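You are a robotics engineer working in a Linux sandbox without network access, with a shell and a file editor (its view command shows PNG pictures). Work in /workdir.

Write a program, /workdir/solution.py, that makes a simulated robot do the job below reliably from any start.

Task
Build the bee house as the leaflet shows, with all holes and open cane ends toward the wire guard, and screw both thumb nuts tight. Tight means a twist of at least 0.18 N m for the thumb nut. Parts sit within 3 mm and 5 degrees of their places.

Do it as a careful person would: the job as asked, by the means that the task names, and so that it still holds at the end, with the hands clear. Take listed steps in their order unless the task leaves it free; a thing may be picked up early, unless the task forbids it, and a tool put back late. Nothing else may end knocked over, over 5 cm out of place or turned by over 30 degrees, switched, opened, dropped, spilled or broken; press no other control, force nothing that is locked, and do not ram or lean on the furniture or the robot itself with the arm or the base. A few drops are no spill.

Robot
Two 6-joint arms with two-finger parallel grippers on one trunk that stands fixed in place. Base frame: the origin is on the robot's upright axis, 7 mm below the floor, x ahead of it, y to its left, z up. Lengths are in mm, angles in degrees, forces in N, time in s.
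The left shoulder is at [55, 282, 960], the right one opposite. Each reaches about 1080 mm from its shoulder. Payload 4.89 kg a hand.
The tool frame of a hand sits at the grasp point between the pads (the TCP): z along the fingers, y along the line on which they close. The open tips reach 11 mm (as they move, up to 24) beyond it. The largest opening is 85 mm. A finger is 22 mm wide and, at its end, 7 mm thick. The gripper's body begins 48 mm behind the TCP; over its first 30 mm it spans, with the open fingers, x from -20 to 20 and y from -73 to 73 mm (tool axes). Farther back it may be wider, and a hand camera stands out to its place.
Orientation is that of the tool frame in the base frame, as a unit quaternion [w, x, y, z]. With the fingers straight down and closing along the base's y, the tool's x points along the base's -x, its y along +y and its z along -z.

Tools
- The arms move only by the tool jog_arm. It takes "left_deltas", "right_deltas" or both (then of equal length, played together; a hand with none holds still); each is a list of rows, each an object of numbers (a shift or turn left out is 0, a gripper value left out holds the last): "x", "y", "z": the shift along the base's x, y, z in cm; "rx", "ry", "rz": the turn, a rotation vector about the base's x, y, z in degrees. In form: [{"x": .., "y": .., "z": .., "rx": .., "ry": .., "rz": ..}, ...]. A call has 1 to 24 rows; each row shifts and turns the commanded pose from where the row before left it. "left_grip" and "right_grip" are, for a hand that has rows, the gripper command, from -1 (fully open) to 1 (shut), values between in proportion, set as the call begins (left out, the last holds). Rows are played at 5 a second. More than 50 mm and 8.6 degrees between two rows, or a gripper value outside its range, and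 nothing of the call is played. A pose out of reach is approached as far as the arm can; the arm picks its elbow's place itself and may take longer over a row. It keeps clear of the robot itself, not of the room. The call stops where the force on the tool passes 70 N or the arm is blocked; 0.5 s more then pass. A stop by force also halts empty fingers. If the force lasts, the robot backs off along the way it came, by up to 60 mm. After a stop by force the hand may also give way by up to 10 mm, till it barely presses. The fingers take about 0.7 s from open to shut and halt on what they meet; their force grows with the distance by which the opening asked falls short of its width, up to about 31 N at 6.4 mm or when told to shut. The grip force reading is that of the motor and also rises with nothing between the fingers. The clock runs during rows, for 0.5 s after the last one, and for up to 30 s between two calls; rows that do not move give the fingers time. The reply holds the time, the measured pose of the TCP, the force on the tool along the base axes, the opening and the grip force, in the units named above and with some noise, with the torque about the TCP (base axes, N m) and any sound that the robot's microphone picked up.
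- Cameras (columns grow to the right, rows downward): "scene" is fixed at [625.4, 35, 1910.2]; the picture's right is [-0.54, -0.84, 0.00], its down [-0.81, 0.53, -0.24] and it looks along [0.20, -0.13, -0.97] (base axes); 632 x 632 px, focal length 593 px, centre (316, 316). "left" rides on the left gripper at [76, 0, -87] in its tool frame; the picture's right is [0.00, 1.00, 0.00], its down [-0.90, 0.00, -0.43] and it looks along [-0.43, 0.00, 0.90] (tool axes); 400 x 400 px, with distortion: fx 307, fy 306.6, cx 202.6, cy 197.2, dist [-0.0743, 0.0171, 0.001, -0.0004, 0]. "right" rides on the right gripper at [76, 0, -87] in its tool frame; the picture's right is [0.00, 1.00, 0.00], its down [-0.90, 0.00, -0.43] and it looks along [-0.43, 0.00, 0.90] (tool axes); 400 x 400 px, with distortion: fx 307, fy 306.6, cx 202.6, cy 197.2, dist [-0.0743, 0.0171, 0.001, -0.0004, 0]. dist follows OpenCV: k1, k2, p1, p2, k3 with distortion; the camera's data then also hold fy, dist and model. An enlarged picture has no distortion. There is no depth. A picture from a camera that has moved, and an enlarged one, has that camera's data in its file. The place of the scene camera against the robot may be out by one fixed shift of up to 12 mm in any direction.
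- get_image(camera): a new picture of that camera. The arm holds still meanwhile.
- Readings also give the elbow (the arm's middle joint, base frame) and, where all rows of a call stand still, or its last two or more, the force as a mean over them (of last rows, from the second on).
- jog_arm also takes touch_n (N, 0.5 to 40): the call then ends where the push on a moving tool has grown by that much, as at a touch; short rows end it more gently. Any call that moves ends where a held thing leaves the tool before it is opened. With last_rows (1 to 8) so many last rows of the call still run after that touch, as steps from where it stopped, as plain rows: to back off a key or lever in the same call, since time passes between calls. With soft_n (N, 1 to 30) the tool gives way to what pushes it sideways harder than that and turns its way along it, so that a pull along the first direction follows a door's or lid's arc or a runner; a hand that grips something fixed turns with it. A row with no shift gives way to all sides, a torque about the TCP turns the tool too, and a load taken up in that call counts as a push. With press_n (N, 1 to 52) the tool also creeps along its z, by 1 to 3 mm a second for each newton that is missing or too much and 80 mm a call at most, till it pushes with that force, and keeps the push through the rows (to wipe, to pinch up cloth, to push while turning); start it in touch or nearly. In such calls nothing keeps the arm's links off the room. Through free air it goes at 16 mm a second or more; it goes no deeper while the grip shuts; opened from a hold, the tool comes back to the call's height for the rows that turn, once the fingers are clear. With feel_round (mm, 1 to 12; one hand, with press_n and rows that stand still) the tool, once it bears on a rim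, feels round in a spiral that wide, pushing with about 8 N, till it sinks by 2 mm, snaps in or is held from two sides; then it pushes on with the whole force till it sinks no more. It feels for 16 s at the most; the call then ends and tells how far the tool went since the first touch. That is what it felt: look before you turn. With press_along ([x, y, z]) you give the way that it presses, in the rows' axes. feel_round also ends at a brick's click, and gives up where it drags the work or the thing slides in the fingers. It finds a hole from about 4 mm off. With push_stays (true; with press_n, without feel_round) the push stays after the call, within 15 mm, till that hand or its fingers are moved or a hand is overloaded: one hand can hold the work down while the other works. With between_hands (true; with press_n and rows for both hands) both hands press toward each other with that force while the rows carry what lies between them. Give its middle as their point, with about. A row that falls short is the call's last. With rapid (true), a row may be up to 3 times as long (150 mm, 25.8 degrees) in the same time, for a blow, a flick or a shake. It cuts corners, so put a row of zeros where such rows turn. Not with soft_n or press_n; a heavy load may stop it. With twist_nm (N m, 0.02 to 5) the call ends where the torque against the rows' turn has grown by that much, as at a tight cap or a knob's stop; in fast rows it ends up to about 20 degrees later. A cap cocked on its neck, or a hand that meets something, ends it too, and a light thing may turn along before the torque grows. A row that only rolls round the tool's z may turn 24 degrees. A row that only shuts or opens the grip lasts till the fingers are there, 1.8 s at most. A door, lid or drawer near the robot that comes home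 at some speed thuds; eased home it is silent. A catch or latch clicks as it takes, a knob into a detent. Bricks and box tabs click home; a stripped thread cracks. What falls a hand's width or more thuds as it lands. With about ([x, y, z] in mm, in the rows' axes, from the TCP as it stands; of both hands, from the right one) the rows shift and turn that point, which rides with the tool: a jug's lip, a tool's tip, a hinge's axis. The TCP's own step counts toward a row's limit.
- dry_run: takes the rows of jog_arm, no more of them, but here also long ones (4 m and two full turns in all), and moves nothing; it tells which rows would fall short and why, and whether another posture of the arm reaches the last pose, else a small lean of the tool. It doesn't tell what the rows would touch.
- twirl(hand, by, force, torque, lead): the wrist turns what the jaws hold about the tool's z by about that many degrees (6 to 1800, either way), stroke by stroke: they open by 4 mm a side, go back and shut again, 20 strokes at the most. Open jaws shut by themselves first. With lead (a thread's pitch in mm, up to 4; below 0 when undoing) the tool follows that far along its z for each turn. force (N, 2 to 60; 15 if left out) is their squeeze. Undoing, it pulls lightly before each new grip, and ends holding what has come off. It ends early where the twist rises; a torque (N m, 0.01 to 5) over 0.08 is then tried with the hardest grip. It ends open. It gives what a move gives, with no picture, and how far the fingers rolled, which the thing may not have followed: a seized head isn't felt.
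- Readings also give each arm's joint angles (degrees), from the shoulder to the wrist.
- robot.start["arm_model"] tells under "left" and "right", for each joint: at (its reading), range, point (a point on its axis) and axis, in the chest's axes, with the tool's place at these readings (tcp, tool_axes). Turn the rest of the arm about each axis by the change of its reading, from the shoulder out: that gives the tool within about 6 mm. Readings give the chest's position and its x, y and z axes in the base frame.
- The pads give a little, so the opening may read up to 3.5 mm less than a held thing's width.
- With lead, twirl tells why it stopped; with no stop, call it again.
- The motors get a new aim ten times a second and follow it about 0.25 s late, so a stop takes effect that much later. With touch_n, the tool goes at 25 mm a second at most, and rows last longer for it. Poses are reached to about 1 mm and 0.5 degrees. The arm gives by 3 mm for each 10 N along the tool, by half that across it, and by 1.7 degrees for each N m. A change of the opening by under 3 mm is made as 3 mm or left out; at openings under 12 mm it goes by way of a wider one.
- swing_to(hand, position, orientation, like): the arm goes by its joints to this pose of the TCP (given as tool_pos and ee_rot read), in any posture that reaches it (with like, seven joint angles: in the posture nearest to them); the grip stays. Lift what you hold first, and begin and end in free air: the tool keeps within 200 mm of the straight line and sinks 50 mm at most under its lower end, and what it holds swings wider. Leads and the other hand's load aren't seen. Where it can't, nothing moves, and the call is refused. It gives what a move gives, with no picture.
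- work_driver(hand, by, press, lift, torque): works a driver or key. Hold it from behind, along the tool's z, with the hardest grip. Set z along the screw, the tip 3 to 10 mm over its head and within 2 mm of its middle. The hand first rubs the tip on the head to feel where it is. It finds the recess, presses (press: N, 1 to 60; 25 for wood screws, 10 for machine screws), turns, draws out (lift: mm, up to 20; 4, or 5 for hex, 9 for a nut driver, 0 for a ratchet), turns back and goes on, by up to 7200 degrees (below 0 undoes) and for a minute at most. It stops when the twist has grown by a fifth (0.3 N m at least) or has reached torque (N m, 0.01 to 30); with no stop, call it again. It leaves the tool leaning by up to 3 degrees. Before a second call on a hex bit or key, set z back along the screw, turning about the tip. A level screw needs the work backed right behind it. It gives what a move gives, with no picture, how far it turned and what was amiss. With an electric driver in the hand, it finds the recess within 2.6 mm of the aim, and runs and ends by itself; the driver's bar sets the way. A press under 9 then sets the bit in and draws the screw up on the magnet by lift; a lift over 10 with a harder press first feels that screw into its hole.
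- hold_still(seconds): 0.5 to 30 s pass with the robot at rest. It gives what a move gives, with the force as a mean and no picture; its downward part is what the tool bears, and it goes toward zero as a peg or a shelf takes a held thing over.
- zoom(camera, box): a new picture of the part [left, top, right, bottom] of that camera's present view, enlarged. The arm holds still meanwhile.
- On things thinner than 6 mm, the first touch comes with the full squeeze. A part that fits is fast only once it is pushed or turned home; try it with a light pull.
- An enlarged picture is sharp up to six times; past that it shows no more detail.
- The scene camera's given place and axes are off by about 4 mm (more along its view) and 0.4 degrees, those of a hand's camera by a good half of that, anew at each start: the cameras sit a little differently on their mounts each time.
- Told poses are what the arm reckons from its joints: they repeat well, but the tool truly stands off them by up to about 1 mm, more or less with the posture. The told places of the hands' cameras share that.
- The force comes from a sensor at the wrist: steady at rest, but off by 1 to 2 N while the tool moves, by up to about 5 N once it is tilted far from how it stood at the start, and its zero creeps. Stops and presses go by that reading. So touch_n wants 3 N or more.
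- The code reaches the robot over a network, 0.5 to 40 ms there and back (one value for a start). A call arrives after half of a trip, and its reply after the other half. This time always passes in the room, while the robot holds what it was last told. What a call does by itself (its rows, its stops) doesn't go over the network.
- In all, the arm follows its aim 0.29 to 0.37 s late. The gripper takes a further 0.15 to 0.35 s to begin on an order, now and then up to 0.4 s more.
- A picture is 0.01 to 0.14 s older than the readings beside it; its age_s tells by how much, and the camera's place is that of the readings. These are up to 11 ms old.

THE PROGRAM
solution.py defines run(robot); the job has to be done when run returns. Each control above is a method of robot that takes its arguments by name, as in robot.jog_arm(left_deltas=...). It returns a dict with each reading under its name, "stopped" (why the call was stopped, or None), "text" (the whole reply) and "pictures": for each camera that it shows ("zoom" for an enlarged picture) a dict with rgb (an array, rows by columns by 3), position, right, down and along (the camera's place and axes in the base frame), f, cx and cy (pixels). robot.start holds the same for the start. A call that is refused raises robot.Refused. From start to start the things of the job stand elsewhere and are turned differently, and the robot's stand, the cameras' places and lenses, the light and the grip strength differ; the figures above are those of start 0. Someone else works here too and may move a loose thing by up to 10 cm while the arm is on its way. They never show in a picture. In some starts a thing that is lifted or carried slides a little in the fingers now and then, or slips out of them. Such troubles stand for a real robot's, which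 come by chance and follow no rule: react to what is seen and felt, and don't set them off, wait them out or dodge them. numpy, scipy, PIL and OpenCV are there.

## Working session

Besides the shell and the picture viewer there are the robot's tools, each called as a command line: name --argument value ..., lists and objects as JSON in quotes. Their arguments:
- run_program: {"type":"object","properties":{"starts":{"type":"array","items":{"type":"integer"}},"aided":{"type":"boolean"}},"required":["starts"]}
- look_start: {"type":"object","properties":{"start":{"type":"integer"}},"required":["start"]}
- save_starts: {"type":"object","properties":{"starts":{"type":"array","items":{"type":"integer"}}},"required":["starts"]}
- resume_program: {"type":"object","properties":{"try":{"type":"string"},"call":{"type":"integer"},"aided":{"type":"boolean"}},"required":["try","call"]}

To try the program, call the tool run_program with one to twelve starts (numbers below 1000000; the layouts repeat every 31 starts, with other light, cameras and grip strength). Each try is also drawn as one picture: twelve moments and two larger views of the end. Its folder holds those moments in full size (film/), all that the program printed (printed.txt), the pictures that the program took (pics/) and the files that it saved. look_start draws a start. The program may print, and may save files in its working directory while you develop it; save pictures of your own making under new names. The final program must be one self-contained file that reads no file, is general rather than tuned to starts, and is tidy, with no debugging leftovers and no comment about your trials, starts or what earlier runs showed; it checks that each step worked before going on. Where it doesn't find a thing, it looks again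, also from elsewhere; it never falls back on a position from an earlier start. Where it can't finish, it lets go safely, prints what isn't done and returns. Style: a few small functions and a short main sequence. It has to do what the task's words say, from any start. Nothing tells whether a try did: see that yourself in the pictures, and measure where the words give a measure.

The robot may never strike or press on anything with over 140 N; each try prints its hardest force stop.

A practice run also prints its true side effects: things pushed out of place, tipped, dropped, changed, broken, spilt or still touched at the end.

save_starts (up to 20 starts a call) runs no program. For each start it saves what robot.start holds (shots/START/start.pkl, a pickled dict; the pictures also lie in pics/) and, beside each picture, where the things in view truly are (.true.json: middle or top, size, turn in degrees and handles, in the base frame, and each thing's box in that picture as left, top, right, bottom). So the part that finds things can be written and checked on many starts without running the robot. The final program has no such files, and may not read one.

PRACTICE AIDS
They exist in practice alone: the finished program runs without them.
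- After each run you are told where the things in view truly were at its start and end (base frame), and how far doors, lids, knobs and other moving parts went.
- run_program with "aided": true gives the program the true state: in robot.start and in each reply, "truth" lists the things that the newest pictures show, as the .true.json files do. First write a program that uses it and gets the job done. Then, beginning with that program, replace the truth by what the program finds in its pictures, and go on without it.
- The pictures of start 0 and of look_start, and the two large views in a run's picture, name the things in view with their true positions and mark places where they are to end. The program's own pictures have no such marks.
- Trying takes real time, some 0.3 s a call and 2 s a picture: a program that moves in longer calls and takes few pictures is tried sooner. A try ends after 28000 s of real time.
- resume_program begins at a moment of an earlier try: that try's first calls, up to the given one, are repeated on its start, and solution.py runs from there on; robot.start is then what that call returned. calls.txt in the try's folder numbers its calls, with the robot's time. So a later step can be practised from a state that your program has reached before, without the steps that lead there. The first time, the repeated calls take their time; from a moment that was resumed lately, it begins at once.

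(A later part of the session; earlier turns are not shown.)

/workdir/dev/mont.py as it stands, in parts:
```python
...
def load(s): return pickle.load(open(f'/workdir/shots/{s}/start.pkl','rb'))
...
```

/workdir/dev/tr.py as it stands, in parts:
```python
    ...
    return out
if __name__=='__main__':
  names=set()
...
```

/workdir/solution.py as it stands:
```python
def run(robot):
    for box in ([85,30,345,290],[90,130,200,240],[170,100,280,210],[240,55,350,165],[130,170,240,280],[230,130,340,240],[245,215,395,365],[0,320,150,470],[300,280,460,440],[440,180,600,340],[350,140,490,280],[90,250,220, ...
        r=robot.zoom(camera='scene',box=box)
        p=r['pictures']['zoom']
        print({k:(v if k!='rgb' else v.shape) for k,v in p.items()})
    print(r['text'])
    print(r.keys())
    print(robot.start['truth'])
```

View /workdir/runs/004_start0/film.png

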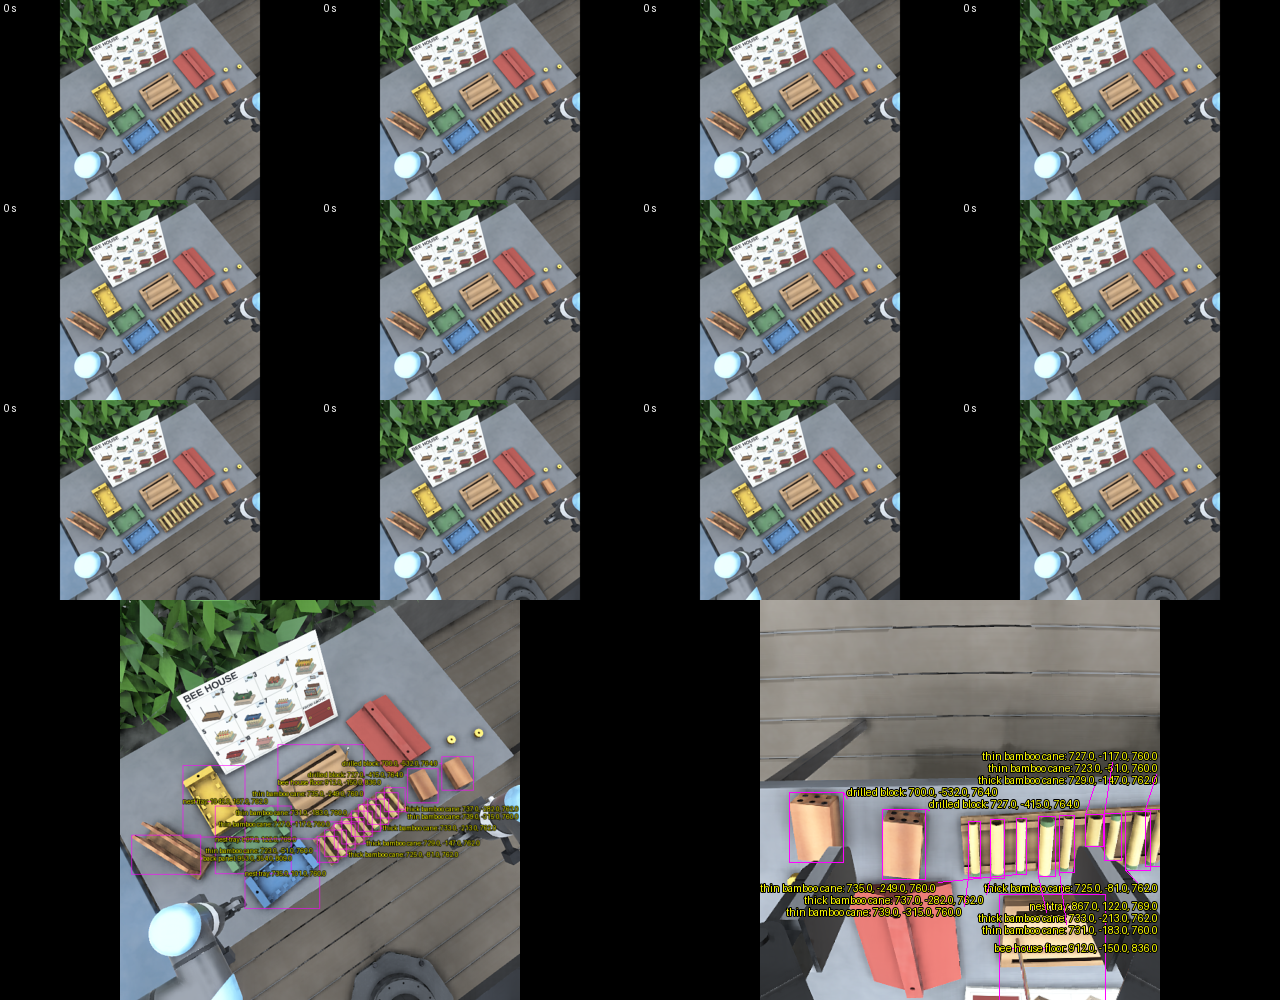

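```bash
cd /workdir; mkdir -p src; cat > dev/base0.py <<'E'
import time, pickle, os
import cv2
import numpy as np
from scipy.spatial.transform import Rotation as Rot
def unit(v): return np.asarray(v,float)/np.linalg.norm(v)
def rot(v): return Rot.from_rotvec(v,degrees=True).as_matrix()
def pose(p=(0,0,0),R=np.eye(3)):
    T=np.eye(4);T[:3,:3]=R;T[:3,3]=p;return T
DOWN=np.diag([-1.,1,-1])
def rv(R): return Rot.from_matrix(R).as_rotvec(degrees=True)
class Arm:
    def __init__(s,robot,name):
        s.robot,s.name=robot,name; s.read(robot.start); s.cmd=s.T.copy(); s.pics=[]
    def read(s,r):
        n=s.name; w,x,y,z=r[n+'_ee_rot']
        s.T=pose(r[n+'_tool_pos'],Rot.from_quat([x,y,z,w]).as_matrix()); s.r=r
        s.F=np.array(r[n+'_ft_force']); s.M=np.array(r[n+'_ft_torque']); s.w=r[n+'_grip_width']; s.q=r[n+'_joint angles']
    def jog(s,rows,grip=None,**k):
        a={s.name+'_deltas':[dict(zip(('x','y','z','rx','ry','rz'),map(float,(*np.array(r[:3])/10,*r[3:])))) for r in rows]}
        if grip is not None: a[s.name+'_grip']=float(np.clip(1-2*grip/85,-1,1))
        t=time.time(); r=s.robot.jog_arm(**a,**k); s.read(r); s.dt=time.time()-t
        return r
    def go(s,T,step=40,turn=8,wait=0,**k):
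        d=T[:3,3]-s.T[:3,3]; w=rv(T[:3,:3]@s.T[:3,:3].T)
        n=int(max(1,np.ceil(max(np.linalg.norm(d)/step,np.linalg.norm(w)/turn))))
        rows=[np.r_[d,w]/n]*n+[np.zeros(6)]*wait
        for i in range(0,len(rows),24):
            r=s.jog(rows[i:i+24],**k)
            if r['stopped']: break
        print(s.name,'go',T[:3,3].round(1),'err',(s.T[:3,3]-T[:3,3]).round(2),rv(s.T[:3,:3]@T[:3,:3].T).round(2),'F',s.F,'M',s.M,'w',s.w,r[s.name+'_grasp_force'],'t',r['time'],'real %.1f'%s.dt,r['stopped'])
        return r
    def grip(s,w,n=1): 
        r=s.jog([np.zeros(6)]*n,grip=w); print('grip',w,s.w,r[s.name+'_grasp_force'],s.F,s.T[:3,3],r['time']); return r
LOG=[]
def snap(robot,cam,box=None,arms=(),tag=''):
    t=time.time()
    r=robot.zoom(camera=cam,box=[float(b) for b in box]) if box is not None else robot.get_image(camera=cam)
    p=dict(r['pictures']['zoom' if box is not None else cam]); p['cam']=cam; p['tag']=tag; p['truth']=r.get('truth')
    p['arms']={a.name:(a.T.copy(),a.w,a.q) for a in arms}
    LOG.append(p); print('snap',len(LOG)-1,cam,tag,p['rgb'].shape,'real %.1f'%(time.time()-t))
    return p
def save(): pickle.dump(LOG,open('log.pkl','wb'))
def proj(p,P):
    Q=np.asarray(P,float)-p['position']; d=Q@p['along']
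    return np.stack([Q@p['right']/d*p['f']+p['cx'],Q@p['down']/d*p['f']+p['cy']],-1)
E
cat dev/base0.py - > solution.py <<'E'
def run(robot):
    L,R=Arm(robot,'left'),Arm(robot,'right'); A=(L,R)
    print(os.getcwd())
    r=R.go(pose([800,-150,1000],DOWN))
    print(r['text'],r.keys(),r['pictures'].keys())
    R.grip(85)
    R.grip(85)
    R.go(pose([800,-150,1000],DOWN))
    p=snap(robot,'right',None,A); print({k:v for k,v in p.items() if k not in('rgb','truth')})
    p=snap(robot,'right',[0,0,400,400],A); print({k:v for k,v in p.items() if k not in('rgb','truth')})
    try:
        p=snap(robot,'right',[100,200,400,400],A); print({k:v for k,v in p.items() if k not in('rgb','truth')})
    except robot.Refused as e: print(e)
    R.go(pose([700,-100,1000],DOWN))
    look=rot([0,0,-90])@rot([0,-64.5,0])@DOWN
    L.go(pose([700,120,1110],look))
    for w in (85,60,30,20,0):
        R.grip(w)
        snap(robot,'left',[0,0,400,400],A,f'side{w}')
        snap(robot,'right',[0,0,400,400],A,f'own{w}')
    R.grip(22)
    R.go(pose([700,-100,1000],rot([0,0,90])@DOWN))
    snap(robot,'left',[0,0,400,400],A,'back22')
    R.grip(60)
    snap(robot,'left',[0,0,400,400],A,'back60')
    R.go(pose([700,-130,1000],DOWN))
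    R.go(pose([700,-130,1000],rot([0,0,-90])@DOWN))
    snap(robot,'left',[0,0,400,400],A,'front60')
    r=robot.dry_run(right_deltas=[{'x':5}]*8); print(r['text'])
    save()
E
```

```text
(no output)
```

run_program --starts '[0]' --aided true

```text
start 0: the program ran to its end; ended at 28 s after 33 calls; force stops 0; side effects: none; picture: runs/005_start0/film.png
truly, at the start (base frame, mm): bee house floor middle [912.0, -150.0, 836.0], turned 90.0 degrees; nest tray middle [867.0, 122.0, 769.0], turned -86.0 degrees; drilled block middle [727.0, -415.0, 764.0], turned -97.0 degrees; drilled block middle [700.0, -532.0, 764.0], turned -97.0 degrees; nest tray middle [1042.0, 167.0, 762.0], turned 1.0 degrees; thick bamboo cane middle [725.0, -81.0, 762.0], turned -86.0 degrees; thick bamboo cane middle [729.0, -147.0, 762.0], turned -86.0 degrees; thick bamboo cane middle [733.0, -213.0, 762.0], turned 94.0 degrees; thick bamboo cane middle [737.0, -282.0, 762.0], turned -86.0 degrees; nest tray middle [735.0, 101.0, 760.0], turned -84.0 degrees; thin bamboo cane middle [723.0, -51.0, 760.0], turned -86.0 degrees; thin bamboo cane middle [727.0, -117.0, 760.0], turned 94.0 degrees; thin bamboo cane middle [731.0, -183.0, 760.0], turned -86.0 degrees; thin bamboo cane middle [735.0, -249.0, 760.0], turned -86.0 degrees; thin bamboo cane middle [739.0, -315.0, 760.0], turned -86.0 degrees; back panel middle [953.0, 354.0, 809.0], turned 27.0 degrees
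truly, at the end (base frame, mm): bee house floor middle [912.0, -150.0, 836.0], turned 90.0 degrees; nest tray middle [867.0, 122.0, 769.0], turned -86.0 degrees; drilled block middle [727.0, -415.0, 764.0], turned -97.0 degrees; drilled block middle [700.0, -532.0, 764.0], turned -97.0 degrees; nest tray middle [1042.0, 167.0, 762.0], turned 1.0 degrees; thick bamboo cane middle [725.0, -81.0, 762.0], turned -86.0 degrees; thick bamboo cane middle [729.0, -147.0, 762.0], turned -86.0 degrees; thick bamboo cane middle [733.0, -213.0, 762.0], turned 94.0 degrees; thick bamboo cane middle [737.0, -282.0, 762.0], turned -86.0 degrees; nest tray middle [735.0, 101.0, 760.0], turned -84.0 degrees; thin bamboo cane middle [723.0, -51.0, 760.0], turned -86.0 degrees; thin bamboo cane middle [727.0, -117.0, 760.0], turned 94.0 degrees; thin bamboo cane middle [731.0, -183.0, 760.0], turned -86.0 degrees; thin bamboo cane middle [735.0, -249.0, 760.0], turned -86.0 degrees; thin bamboo cane middle [739.0, -315.0, 760.0], turned -86.0 degrees; back panel middle [953.0, 354.0, 809.0], turned 27.0 degrees
: {'left': (array([[-1.0000e+00,  0.0000e+00,  0.0000e+00,  7.0190e+02],
       [ 0.0000e+00,  1.0000e+00,  0.0000e+00,  2.6180e+02],
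       [ 0.0000e+00,  0.0000e+00, -1.0000e+00,  1.0065e+03],
       [ 0.0000e+00,  0.0000e+00,  0.0000e+00,  1.0000e+00]]), 85.3, [2.1, 23.4, 0.0, 81.6, 105.0, 90.0, 2.2]), 'right': (array([[-9.999980e-01,  0.000000e+00,  1.999998e-03,  7.999000e+02],
       [ 0.000000e+00,  1.000000e+00,  0.000000e+00, -1.496000e+02],
       [-1.999998e-03,  0.000000e+00, -9.999980e-01,  1.000400e+03],
       [ 0.000000e+00,  0.000000e+00,  0.000000e+00,  1.000000e+00]]), 85.3, [10.3, 42.2, 0.0, 52.6, 94.8, 90.0, 10.3])}}
right go [ 700. -100. 1000.] err [-0.3 -0.4 -0.6] [ 0.   -0.11  0.  ] F [1.4 0.5 0.3] M [-0.03  0.21  0.  ] w 85.3 0.1 t 6.3 real 0.8 None
left go [ 700.  120. 1110.] err [0.7 0.2 0.3] [ 0.09 -0.01  0.29] F [ 4.6 -4.   3.1] M [ 0.68  0.39 -0.55] w 85.3 0.0 t 9.8 real 2.0 None
grip 85 85.3 0.0 [1.2 0.1 0.3] [ 699.9 -100.3  999.6] 10.7
snap 3 left side85 (400, 400, 3) real 0.7
snap 4 right own85 (400, 400, 3) real 0.3
grip 60 60.3 0.0 [1.4 0.4 0.2] [ 699.9 -100.3  999.6] 12.0
snap 5 left side60 (400, 400, 3) real 0.4
snap 6 right own60 (400, 400, 3) real 0.2
grip 30 30.4 0.1 [1.6 0.2 0. ] [ 699.9 -100.3  999.6] 13.3
snap 7 left side30 (400, 400, 3) real 0.3
snap 8 right own30 (400, 400, 3) real 0.3
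grip 20 20.3 0.0 [ 1.  -0.1  0.4] [ 699.9 -100.3  999.6] 14.6
snap 9 left side20 (400, 400, 3) real 0.3
snap 10 right own20 (400, 400, 3) real 0.3
grip 0 0.0 22.8 [ 1.6  0.5 -0.1] [ 699.9 -100.3  999.6] 15.9
snap 11 left side0 (400, 400, 3) real 0.3
snap 12 right own0 (400, 400, 3) real 0.3
grip 22 22.0 0.0 [1.6 0.2 0.2] [ 699.9 -100.3  999.6] 17.2
right go [ 700. -100. 1000.] err [ 0.  -0.4 -0.2] [ 0.16 -0.    0.16] F [ 1.1 -0.7  0.4] M [ 0.08  0.14 -0.01] w 22.0 0.1 t 20.3 real 1.7 None
snap 13 left back22 (400, 400, 3) real 0.4
grip 60 60.0 0.1 [ 1.4 -0.4  0.3] [ 700.  -100.4  999.8] 21.8
snap 14 left back60 (400, 400, 3) real 0.3
right go [ 700. -130. 1000.] err [ 0.   0.1 -0.5] [ 0.11  0.11 -0.23] F [1.3 0.7 0.1] M [-0.11  0.21  0.01] w 60.0 0.2 t 24.9 real 1.6 None
right go [ 700. -130. 1000.] err [-0.1 -0.3 -0.4] [0.16 0.   0.16] F [ 0.8  0.6 -0.4] M [-0.08  0.13  0.  ] w 60.0 0.1 t 28.0 real 1.7 None
snap 15 left front60 (400, 400, 3) real 0.3
right hand would fall short: row 4, 5, 6, 7, 8 (row 4: joint 3 at its end (1 is at the shoulder); short by 11.0 mm and 0.0 degrees; no clear posture reaches the last pose from here)
```

```bash
cd /workdir; d=$(ls -d runs/* | tail -1); echo $d; ls $d; cat $d/printed.txt
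```

```text
runs/005_start0
calls.txt
film
film.png
log.pkl
pics
printed.txt
solution.py
/workdir/runs/005_start0
right go [ 800. -150. 1000.] err [-0.4 -0.4  0.6] [-0.11  0.    0.  ] F [1.4 0.5 0.1] M [-0.07  0.19 -0.02] w 85.3 0.0 t 2.3 real 1.3 None
time: 2.3
left_tool_pos: [701.9, 262.0, 1006.6]
left_ee_rot: [0.0, 0.0, 1.0, 0.0]
left_ft_force: [-0.6, -0.1, 0.0]
left_ft_torque: [0.02, -0.08, 0.01]
left_grip_width: 85.3
left_grasp_force: 0.1
left_joint angles: [2.1, 23.4, 0.0, 81.6, 105.0, 90.0, 2.2]
left_elbow: [227.9, 406.9, 1349.9]
right_tool_pos: [799.6, -150.4, 1000.6]
right_ee_rot: [0.0, 0.0, 1.0, -0.001]
right_ft_force: [1.4, 0.5, 0.1]
right_ft_torque: [-0.07, 0.19, -0.02]
right_grip_width: 85.3
right_grasp_force: 0.0
right_joint angles: [10.2, 42.1, 0.0, 52.6, 94.7, 90.1, 10.2]
right_elbow: [338.9, -362.1, 1275.2]
right joints allow a turn about the tool's z of: [160.0, -180.0]
chest position: [-0.0, 0.2, 959.9]
chest axes: [[1.0, 0.0001, 0.0], [-0.0001, 1.0, -0.0001], [0.0, 0.0001, 1.0]] dict_keys(['stopped', 'text', 'time', 'left_tool_pos', 'left_ee_rot', 'left_ft_force', 'left_ft_torque', 'left_grip_width', 'left_grasp_force', 'left_joint angles', 'left_elbow', 'right_tool_pos', 'right_ee_rot', 'right_ft_force', 'right_ft_torque', 'right_grip_width', 'right_grasp_force', 'right_joint angles', 'right_elbow', "right joints allow a turn about the tool's z of", 'chest position', 'chest axes', 'truth', 'pictures']) dict_keys([])
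grip 85 85.3 0.1 [ 0.5 -0.1  0.1] [ 799.5 -150.5 1000.1] 3.2
grip 85 85.3 0.1 [ 0.9 -0.5  0.2] [ 799.5 -150.6 1000.2] 4.1
right go [ 800. -150. 1000.] err [-0.1  0.4  0.4] [ 0.   -0.11  0.  ] F [0.5 0.1 0.1] M [-0.03  0.06  0.01] w 85.3 0.1 t 5.0 real 0.5 None
snap 0 right  (400, 400, 3) real 0.4
{'position': array([ 723.6, -150.5, 1087.9]), 'right': array([-2.e-04,  1.e+00,  1.e-04]), 'down': array([9.020e-01, 1.000e-04, 4.317e-01]), 'along': array([ 4.317e-01,  1.000e-04, -9.020e-01]), 'f': 307.0, 'cx': 202.6, 'cy': 197.2, 'fy': 306.6, 'dist': array([-0.0743,  0.0171,  0.001 , -0.0004,  0.    ]), 'model': 'radial', 'age_s': 0.044, 'cam': 'right', 'tag': '', 'arms': {'left': (array([[-1.0000e+00,  0.0000e+00,  0.0000e+00,  7.0190e+02],
       [ 0.0000e+00,  1.0000e+00,  0.0000e+00,  2.6180e+02],
       [ 0.0000e+00,  0.0000e+00, -1.0000e+00,  1.0065e+03],
       [ 0.0000e+00,  0.0000e+00,  0.0000e+00,  1.0000e+00]]), 85.3, [2.1, 23.4, 0.0, 81.6, 105.0, 90.0, 2.2]), 'right': (array([[-9.999980e-01,  0.000000e+00,  1.999998e-03,  7.999000e+02],
       [ 0.000000e+00,  1.000000e+00,  0.000000e+00, -1.496000e+02],
       [-1.999998e-03,  0.000000e+00, -9.999980e-01,  1.000400e+03],
       [ 0.000000e+00,  0.000000e+00,  0.000000e+00,  1.000000e+00]]), 85.3, [10.3, 42.2, 0.0, 52.6, 94.8, 90.0, 10.3])}}
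snap 1 right  (400, 400, 3) real 0.3
{'position': array([ 723.6, -150.5, 1087.9]), 'right': array([-2.e-04,  1.e+00,  1.e-04]), 'down': array([9.020e-01, 1.000e-04, 4.317e-01]), 'along': array([ 4.317e-01,  1.000e-04, -9.020e-01]), 'f': 289.6, 'cx': 202.4, 'cy': 197.6, 'age_s': 0.054, 'cam': 'right', 'tag': '', 'arms': {'left': (array([[-1.0000e+00,  0.0000e+00,  0.0000e+00,  7.0190e+02],
       [ 0.0000e+00,  1.0000e+00,  0.0000e+00,  2.6180e+02],
       [ 0.0000e+00,  0.0000e+00, -1.0000e+00,  1.0065e+03],
       [ 0.0000e+00,  0.0000e+00,  0.0000e+00,  1.0000e+00]]), 85.3, [2.1, 23.4, 0.0, 81.6, 105.0, 90.0, 2.2]), 'right': (array([[-9.999980e-01,  0.000000e+00,  1.999998e-03,  7.999000e+02],
       [ 0.000000e+00,  1.000000e+00,  0.000000e+00, -1.496000e+02],
       [-1.999998e-03,  0.000000e+00, -9.999980e-01,  1.000400e+03],
       [ 0.000000e+00,  0.000000e+00,  0.000000e+00,  1.000000e+00]]), 85.3, [10.3, 42.2, 0.0, 52.6, 94.8, 90.0, 10.3])}}
snap 2 right  (400, 400, 3) real 0.2
{'position': array([ 723.6, -150.5, 1087.9]), 'right': array([-2.e-04,  1.e+00,  1.e-04]), 'down': array([9.020e-01, 1.000e-04, 4.317e-01]), 'along': array([ 4.317e-01,  1.000e-04, -9.020e-01]), 'f': 389.5, 'cx': 134.9, 'cy': 124.7, 'age_s': 0.054, 'cam': 'right', 'tag': '', 'arms': {'left': (array([[-1.0000e+00,  0.0000e+00,  0.0000e+00,  7.0190e+02],
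       [ 0.0000e+00,  1.0000e+00,  0.0000e+00,  2.6180e+02],
       [ 0.0000e+00,  0.0000e+00, -1.0000e+00,  1.0065e+03],
       [ 0.0000e+00,  0.0000e+00,  0.0000e+00,  1.0000e+00]]), 85.3, [2.1, 23.4, 0.0, 81.6, 105.0, 90.0, 2.2]), 'right': (array([[-9.999980e-01,  0.000000e+00,  1.999998e-03,  7.999000e+02],
       [ 0.000000e+00,  1.000000e+00,  0.000000e+00, -1.496000e+02],
       [-1.999998e-03,  0.000000e+00, -9.999980e-01,  1.000400e+03],
       [ 0.000000e+00,  0.000000e+00,  0.000000e+00,  1.000000e+00]]), 85.3, [10.3, 42.2, 0.0, 52.6, 94.8, 90.0, 10.3])}}
right go [ 700. -100. 1000.] err [-0.3 -0.4 -0.6] [ 0.   -0.11  0.  ] F [1.4 0.5 0.3] M [-0.03  0.21  0.  ] w 85.3 0.1 t 6.3 real 0.8 None
left go [ 700.  120. 1110.] err [0.7 0.2 0.3] [ 0.09 -0.01  0.29] F [ 4.6 -4.   3.1] M [ 0.68  0.39 -0.55] w 85.3 0.0 t 9.8 real 2.0 None
grip 85 85.3 0.0 [1.2 0.1 0.3] [ 699.9 -100.3  999.6] 10.7
snap 3 left side85 (400, 400, 3) real 0.7
snap 4 right own85 (400, 400, 3) real 0.3
grip 60 60.3 0.0 [1.4 0.4 0.2] [ 699.9 -100.3  999.6] 12.0
snap 5 left side60 (400, 400, 3) real 0.4
snap 6 right own60 (400, 400, 3) real 0.2
grip 30 30.4 0.1 [1.6 0.2 0. ] [ 699.9 -100.3  999.6] 13.3
snap 7 left side30 (400, 400, 3) real 0.3
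snap 8 right own30 (400, 400, 3) real 0.3
grip 20 20.3 0.0 [ 1.  -0.1  0.4] [ 699.9 -100.3  999.6] 14.6
snap 9 left side20 (400, 400, 3) real 0.3
snap 10 right own20 (400, 400, 3) real 0.3
grip 0 0.0 22.8 [ 1.6  0.5 -0.1] [ 699.9 -100.3  999.6] 15.9
snap 11 left side0 (400, 400, 3) real 0.3
snap 12 right own0 (400, 400, 3) real 0.3
grip 22 22.0 0.0 [1.6 0.2 0.2] [ 699.9 -100.3  999.6] 17.2
right go [ 700. -100. 1000.] err [ 0.  -0.4 -0.2] [ 0.16 -0.    0.16] F [ 1.1 -0.7  0.4] M [ 0.08  0.14 -0.01] w 22.0 0.1 t 20.3 real 1.7 None
snap 13 left back22 (400, 400, 3) real 0.4
grip 60 60.0 0.1 [ 1.4 -0.4  0.3] [ 700.  -100.4  999.8] 21.8
snap 14 left back60 (400, 400, 3) real 0.3
right go [ 700. -130. 1000.] err [ 0.   0.1 -0.5] [ 0.11  0.11 -0.23] F [1.3 0.7 0.1] M [-0.11  0.21  0.01] w 60.0 0.2 t 24.9 real 1.6 None
right go [ 700. -130. 1000.] err [-0.1 -0.3 -0.4] [0.16 0.   0.16] F [ 0.8  0.6 -0.4] M [-0.08  0.13  0.  ] w 60.0 0.1 t 28.0 real 1.7 None
snap 15 left front60 (400, 400, 3) real 0.3
right hand would fall short: row 4, 5, 6, 7, 8 (row 4: joint 3 at its end (1 is at the shoulder); short by 11.0 mm and 0.0 degrees; no clear posture reaches the last pose from here)
```

```bash
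cd /workdir; cat > dev/show.py <<'E'
import sys,pickle,cv2,numpy as np,glob
def last(): return sorted(glob.glob('/workdir/runs/*'))[-1]
def grid(ims,out,cols,size,tags=None):
    o=[]
    for k,i in enumerate(ims):
        i=cv2.resize(np.ascontiguousarray(i),(size,size),interpolation=cv2.INTER_CUBIC if size>i.shape[0] else cv2.INTER_AREA)
        if tags: cv2.putText(i,tags[k],(4,16),0,.5,(255,255,0),1)
        o.append(i)
    while len(o)%cols: o.append(np.zeros_like(o[0]))
    cv2.imwrite(out,np.vstack([np.hstack(o[k:k+cols]) for k in range(0,len(o),cols)])[...,::-1])
if __name__=='__main__':
    d=last() if sys.argv[1]=='-' else glob.glob(f'/workdir/runs/{sys.argv[1]}_*')[0]
    L=pickle.load(open(d+'/log.pkl','rb'))
    ks=[int(a) for a in sys.argv[4:]] or range(len(L))
    grid([L[k]['rgb'] for k in ks],'/workdir/tmp/a.png',int(sys.argv[2]),int(sys.argv[3]),[f"{k} {L[k]['tag']}" for k in ks])
E
python3 dev/show.py - 4 480 3 5 9 11 4 6 10 12 13 14 15 0
```

```text
(no output)
```

View /workdir/tmp/a.png

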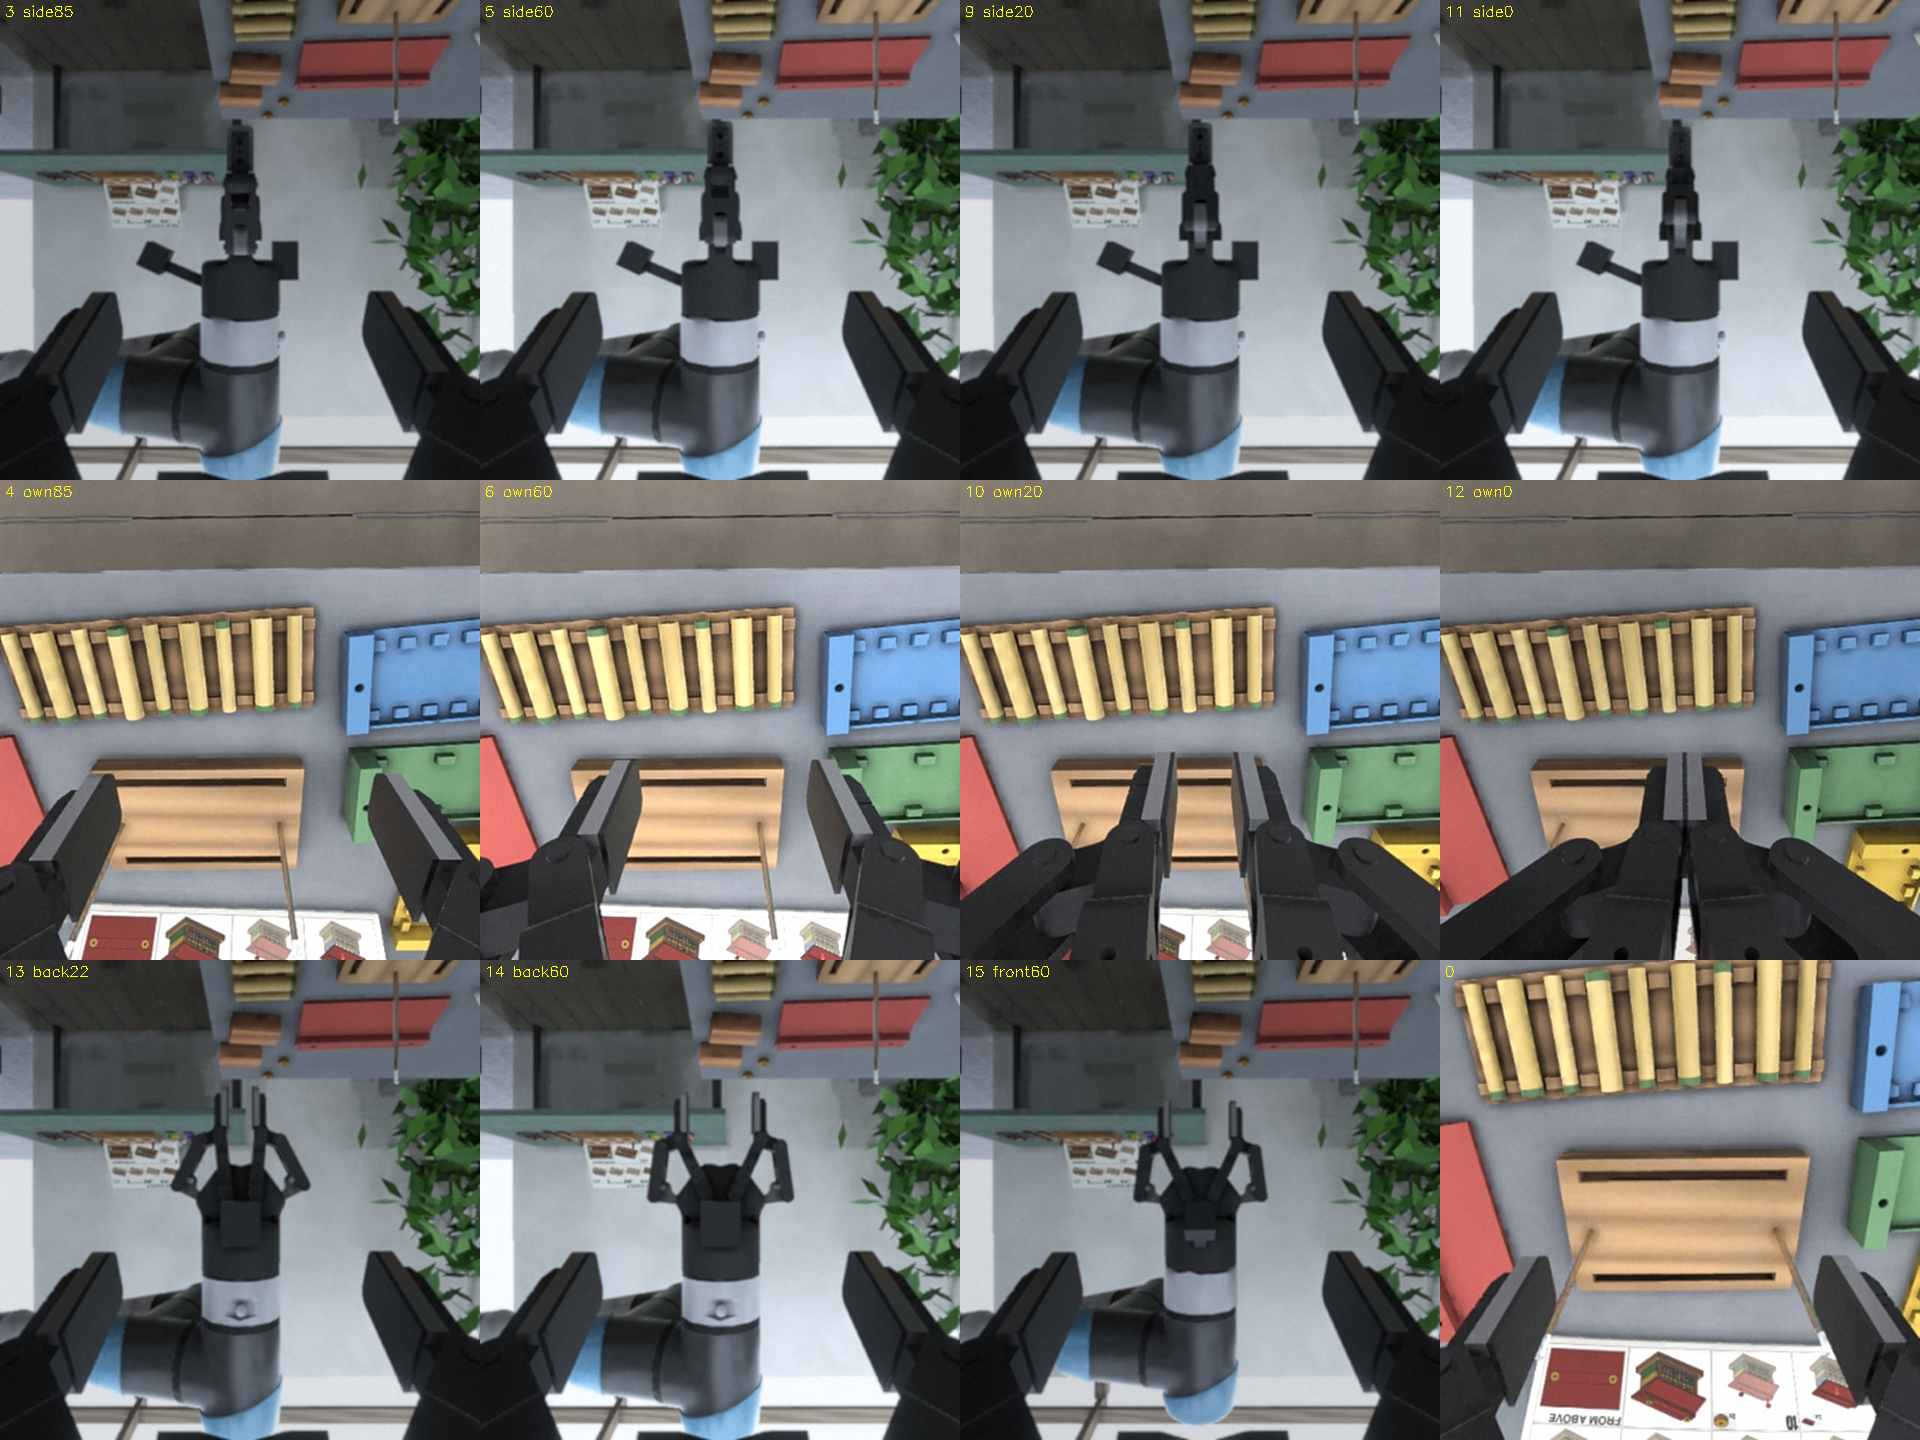

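```bash
cd /workdir; cat >> dev/base0.py <<'E'
CAMP=np.array([76,0,-87.]); CAMR=np.array([[0,-.9026,-.4305],[1,0,0],[0,-.4305,.9026]])
def box_for(robot,arm,P,rad):
    if arm=='scene':
        p=robot.start['pictures']['scene']; uv=proj(p,P); h=rad*p['f']/((P-p['position'])@p['along']); N=632
    else:
        C=arm.T@pose(CAMP,CAMR); q=C[:3,:3].T@(np.array(P)-C[:3,3]); x=q[:2]/q[2]; uv=x*(1-.0743*(x@x))*307+[202.6,197.2]; h=rad*307/q[2]; N=400
    h=min(h,N/2); uv=np.clip(uv,h,N-h)
    return [uv[0]-h,uv[1]-h,uv[0]+h,uv[1]+h]
def shot(robot,arm,P,rad,A,tag):
    return snap(robot,arm if arm=='scene' else arm.name,box_for(robot,arm,np.array(P,float),rad),A,tag)
import builtins
_f=None
def print(*a):
    global _f
    _f=_f or open('out.txt','w'); builtins.print(*a,file=_f,flush=True)
E
cat dev/base0.py - > solution.py <<'E'
OBJ=dict(floor=([912,-150,770],150),rodL=([912,-60,910],25),rodR=([912,-240,910],25),green=([867,122,770],125),yellow=([1042,167,762],125),blue=([735,101,760],125),
 rack=([731,-183,755],175),block0=([727,-415,764],65),block1=([700,-532,764],65),panels=([965,330,800],150),roof=([935,-420,770],170),nut0=([803,-595,753],25),nut1=([772,-685,753],25),
 cane0=([724,-66,760],65),cane1=([735,-249,760],65))
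def run(robot):
    L,R=Arm(robot,'left'),Arm(robot,'right'); A=(L,R)
    def views(a,T,names):
        a.go(T)
        snap(robot,a.name,[0,0,400,400],A,'all')
        for n in names.split(): shot(robot,a,*OBJ[n],A,n)
    R.go(pose([480,-450,1000],DOWN)); L.go(pose([480,450,1000],DOWN))
    snap(robot,'scene',None,A,'all')
    for n in OBJ: shot(robot,'scene',*OBJ[n],A,n)
    Z=lambda a:rot([0,0,a]); Y=lambda a:rot([0,-a,0])
    views(R,pose([620,-480,900],DOWN),'block0 block1 nut0 roof')
    views(R,pose([560,-480,830],Y(30)@DOWN),'block0 block1 nut0 nut1 roof')
    views(R,pose([560,-200,830],Y(30)@DOWN),'rack cane0 cane1 floor')
    views(R,pose([720,-150,960],Y(25)@DOWN),'floor rodL rodR')
    views(R,pose([680,-180,970],DOWN),'rack cane0 cane1')
    views(R,pose([860,-150,1030],DOWN),'floor rodL rodR')
    views(R,pose([880,-280,1010],Z(80)@DOWN),'floor rodL rodR green')
    views(R,pose([930,-300,980],Z(-90)@DOWN),'roof')
    views(R,pose([860,-420,980],DOWN),'roof')
    views(R,pose([790,-620,830],DOWN),'nut0 nut1')
    views(R,pose([860,-700,880],Z(80)@Y(15)@DOWN),'roof nut0 block0 block1')
    views(R,pose([730,-380,960],Z(90)@DOWN),'rack cane0 cane1 block0')
    R.go(pose([480,-450,1000],DOWN))
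    views(L,pose([560,100,840],Y(30)@DOWN),'blue green yellow')
    views(L,pose([700,100,930],DOWN),'blue green')
    views(L,pose([840,120,950],DOWN),'green yellow')
    views(L,pose([920,170,990],DOWN),'yellow')
    views(L,pose([850,0,1020],Z(-70)@DOWN),'floor rodL rodR')
    views(L,pose([800,230,960],Z(-90)@DOWN),'green blue')
    views(L,pose([860,290,1010],Z(27)@DOWN),'panels')
    views(L,pose([860,150,960],Z(75)@DOWN),'panels')
    views(L,pose([800,560,950],Z(-55)@Y(10)@DOWN),'panels')
    views(L,pose([800,0,970],Z(90)@DOWN),'green blue')
    save()
E
```

```text
(no output)
```

run_program --starts '[0]' --aided true

```text
start 0: the program ran to its end; ended at 63 s after 119 calls; force stops 0; side effects: none; picture: runs/006_start0/film.png
truly, at the start (base frame, mm): bee house floor middle [912.0, -150.0, 836.0], turned 90.0 degrees; nest tray middle [867.0, 122.0, 769.0], turned -86.0 degrees; drilled block middle [727.0, -415.0, 764.0], turned -97.0 degrees; drilled block middle [700.0, -532.0, 764.0], turned -97.0 degrees; nest tray middle [1042.0, 167.0, 762.0], turned 1.0 degrees; thick bamboo cane middle [725.0, -81.0, 762.0], turned -86.0 degrees; thick bamboo cane middle [729.0, -147.0, 762.0], turned -86.0 degrees; thick bamboo cane middle [733.0, -213.0, 762.0], turned 94.0 degrees; thick bamboo cane middle [737.0, -282.0, 762.0], turned -86.0 degrees; nest tray middle [735.0, 101.0, 760.0], turned -84.0 degrees; thin bamboo cane middle [723.0, -51.0, 760.0], turned -86.0 degrees; thin bamboo cane middle [727.0, -117.0, 760.0], turned 94.0 degrees; thin bamboo cane middle [731.0, -183.0, 760.0], turned -86.0 degrees; thin bamboo cane middle [735.0, -249.0, 760.0], turned -86.0 degrees; thin bamboo cane middle [739.0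, -315.0, 760.0], turned -86.0 degrees; back panel middle [953.0, 354.0, 809.0], turned 27.0 degrees
truly, at the end (base frame, mm): bee house floor middle [912.0, -150.0, 836.0], turned 90.0 degrees; nest tray middle [867.0, 122.0, 769.0], turned -86.0 degrees; drilled block middle [727.0, -415.0, 764.0], turned -97.0 degrees; drilled block middle [700.0, -532.0, 764.0], turned -97.0 degrees; nest tray middle [1042.0, 167.0, 762.0], turned 1.0 degrees; thick bamboo cane middle [725.0, -81.0, 762.0], turned -86.0 degrees; thick bamboo cane middle [729.0, -147.0, 762.0], turned -86.0 degrees; thick bamboo cane middle [733.0, -213.0, 762.0], turned 94.0 degrees; thick bamboo cane middle [737.0, -282.0, 762.0], turned -86.0 degrees; nest tray middle [735.0, 101.0, 760.0], turned -84.0 degrees; thin bamboo cane middle [723.0, -51.0, 760.0], turned -86.0 degrees; thin bamboo cane middle [727.0, -117.0, 760.0], turned 94.0 degrees; thin bamboo cane middle [731.0, -183.0, 760.0], turned -86.0 degrees; thin bamboo cane middle [735.0, -249.0, 760.0], turned -86.0 degrees; thin bamboo cane middle [739.0, -315.0, 760.0], turned -86.0 degrees; back panel middle [953.0, 354.0, 809.0], turned 27.0 degrees
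```

```bash
cd /workdir; d=$(ls -d runs/* | tail -1); grep ' go ' $d/out.txt | cut -c1-150; grep snap $d/out.txt | awk '{printf "%s:%s:%s ", $2,substr($3,1,1),$4}'
```

```text
right go [ 480. -450. 1000.] err [-0.6 -0.3  0. ] [ 0.11 -0.11  0.  ] F [ 1.1 -0.3 -0.1] M [0.04 0.17 0.01] w 85.3 0.0 t 1.5 real 0.8 None
left go [ 480.  450. 1000.] err [ 0.3 -1.   0.5] [-0.23 -0.11  0.  ] F [-0.8  0.1 -0.4] M [-0.01 -0.11  0.  ] w 85.3 0.1 t 3.8 real 1.2 None
right go [ 620. -480.  900.] err [ 0.2  0.9 -0.5] [0.   0.11 0.  ] F [1.5 0.7 0.1] M [-0.1   0.21  0.01] w 85.3 0.1 t 5.7 real 1.0 None
right go [ 560. -480.  830.] err [-0.5 -0.6  0.5] [-0.33 -0.13 -0.09] F [ 1.1 -1.5  0.7] M [0.24 0.2  0.08] w 85.3 0.0 t 7.3 real 0.9 None
right go [ 560. -200.  830.] err [ 0.6  0.4 -0.5] [0.08 0.2  0.14] F [ 1.3 -1.6  0. ] M [0.23 0.17 0.09] w 85.3 0.0 t 9.7 real 1.3 None
right go [ 720. -150.  960.] err [0.1 0.4 0.2] [ 0.11 -0.07  0.02] F [ 1.1 -1.1 -0.2] M [0.14 0.14 0.04] w 85.3 0.0 t 11.6 real 1.1 None
right go [ 680. -180.  970.] err [-0.1 -0.1 -0.2] [ 0.11 -0.23  0.  ] F [0.9 0.3 0.3] M [-0.02  0.14  0.  ] w 85.3 0.1 t 13.1 real 0.9 None
right go [ 860. -150. 1030.] err [ 0.3 -0.2 -0.8] [-0.11  0.34  0.  ] F [ 1.1  0.1 -0.4] M [-0.03  0.15  0.  ] w 85.3 0.0 t 14.9 real 1.1 None
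right go [ 880. -280. 1010.] err [ 0.2 -0.1  1.3] [ 0.18  0.15 -0.39] F [ 0.7  0.8 -0.5] M [-0.13  0.12  0.  ] w 85.3 0.0 t 17.9 real 1.6 None
right go [ 930. -300.  980.] err [0.7 0.  0.3] [0.16 0.   0.32] F [ 0.9  0.3 -0.1] M [-0.06  0.13  0.  ] w 85.3 0.0 t 23.0 real 2.8 None
right go [ 860. -420.  980.] err [0.1 0.  0.2] [-0.11 -0.23 -0.23] F [ 0.7  0.1 -0.1] M [-0.01  0.11 -0.01] w 85.3 0.0 t 26.1 real 1.7 None
right go [ 790. -620.  830.] err [ 0.  -0.1 -0.3] [ 0.23 -0.11  0.23] F [1.3 0.3 0.3] M [-0.06  0.2   0.  ] w 85.3 0.2 t 28.2 real 1.1 None
right go [ 860. -700.  880.] err [ 0.  -0.1  0.1] [-0.17 -0.28 -0.19] F [ 1.  -0.2  0.4] M [-0.03  0.14  0.05] w 85.3 0.0 t 31.1 real 1.6 None
right go [ 730. -380.  960.] err [ 0.  -0.2  0.2] [-0.32  0.    0.  ] F [0.7 0.4 0.4] M [-0.05  0.1   0.  ] w 85.3 0.0 t 33.7 real 1.5 None
right go [ 480. -450. 1000.] err [0.6 1.1 0. ] [ 0.23 -0.46 -0.11] F [1.2 0.6 0. ] M [-0.09  0.19  0.  ] w 85.3 0.0 t 36.8 real 1.6 None
left go [560. 100. 840.] err [-0.1  0.8 -0.7] [-0.12  0.2   0.44] F [-1.5  1.   0. ] M [-0.16 -0.14 -0.07] w 85.3 0.0 t 39.5 real 1.5 None
left go [700. 100. 930.] err [ 0.3 -0.2 -0.9] [ 0.34 -0.11 -0.23] F [-1.2 -0.4  0. ] M [ 0.05 -0.17  0.01] w 85.3 0.0 t 41.2 real 1.1 None
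left go [840. 120. 950.] err [0.  0.3 0. ] [-0.11  0.34 -0.23] F [-1.   0.  -0.1] M [-0.01 -0.16  0.  ] w 85.3 0.0 t 42.7 real 0.8 None
left go [920. 170. 990.] err [-12.8  -7.2  -6.2] [-0.34 -0.46  0.23] F [-1.5  0.1 -0.3] M [-0.03 -0.21  0.01] w 85.3 0.0 t 44.0 real 0.7 None
left go [ 850.    0. 1020.] err [ 35.7 109.1 -24.9] [-0.6  -0.44 46.82] F [-1.3  0.2  0.2] M [-0.03 -0.17  0.02] w 85.3 0.1 t 45.7 real 0.9 None
left go [800. 230. 960.] err [ 0.  -0.7 -0.2] [-0.16 -0.32 -0.  ] F [-0.6 -0.2  0.2] M [ 0.04 -0.09  0.01] w 85.3 0.1 t 48.3 real 1.4 None
left go [ 860.  290. 1010.] err [ 0.3 -0.2 -0.8] [-0.14  0.08 -0.18] F [-1.5 -0.1  0. ] M [ 0.01 -0.23 -0.01] w 85.3 0.0 t 52.0 real 2.0 None
left go [860. 150. 960.] err [ 0.2 -0.6  0.5] [-0.04 -0.32  0.05] F [-1.1 -0.1  0.4] M [ 0.02 -0.14  0.01] w 85.3 0.0 t 54.3 real 1.3 None
left go [800. 560. 950.] err [0.9 1.6 0.8] [0.03 0.03 0.12] F [-0.4  0.3 -0.1] M [-0.03 -0.06 -0.01] w 85.3 0.0 t 58.4 real 2.2 None
left go [800.   0. 970.] err [-0.1 -0.9 -1. ] [ 0.24 -0.08 -0.16] F [-1.4  0.3 -1.1] M [-0.05 -0.2   0.  ] w 85.3 0.1 t 62.9 real 2.5 None
0:s:all 1:s:floor 2:s:rodL 3:s:rodR 4:s:green 5:s:yellow 6:s:blue 7:s:rack 8:s:block0 9:s:block1 10:s:panels 11:s:roof 12:s:nut0 13:s:nut1 14:s:cane0 15:s:cane1 16:r:all 17:r:block0 18:r:block1 19:r:nut0 20:r:roof 21:r:all 22:r:block0 23:r:block1 24:r:nut0 25:r:nut1 26:r:roof 27:r:all 28:r:rack 29:r:cane0 30:r:cane1 31:r:floor 32:r:all 33:r:floor 34:r:rodL 35:r:rodR 36:r:all 37:r:rack 38:r:cane0 39:r:cane1 40:r:all 41:r:floor 42:r:rodL 43:r:rodR 44:r:all 45:r:floor 46:r:rodL 47:r:rodR 48:r:green 49:r:all 50:r:roof 51:r:all 52:r:roof 53:r:all 54:r:nut0 55:r:nut1 56:r:all 57:r:roof 58:r:nut0 59:r:block0 60:r:block1 61:r:all 62:r:rack 63:r:cane0 64:r:cane1 65:r:block0 66:l:all 67:l:blue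 68:l:green 69:l:yellow 70:l:all 71:l:blue 72:l:green 73:l:all 74:l:green 75:l:yellow 76:l:all 77:l:yellow 78:l:all 79:l:floor 80:l:rodL 81:l:rodR 82:l:all 83:l:green 84:l:blue 85:l:all 86:l:panels 87:l:all 88:l:panels 89:l:all 90:l:panels 91:l:all 92:l:green 93:l:blue 
```

```bash
cd /workdir; python3 dev/show.py 006 5 400 22 24 54 26 50 29 30 38 31 34 42 46 67 68 41 86 88 90 57 59
```

```text
(no output)
```

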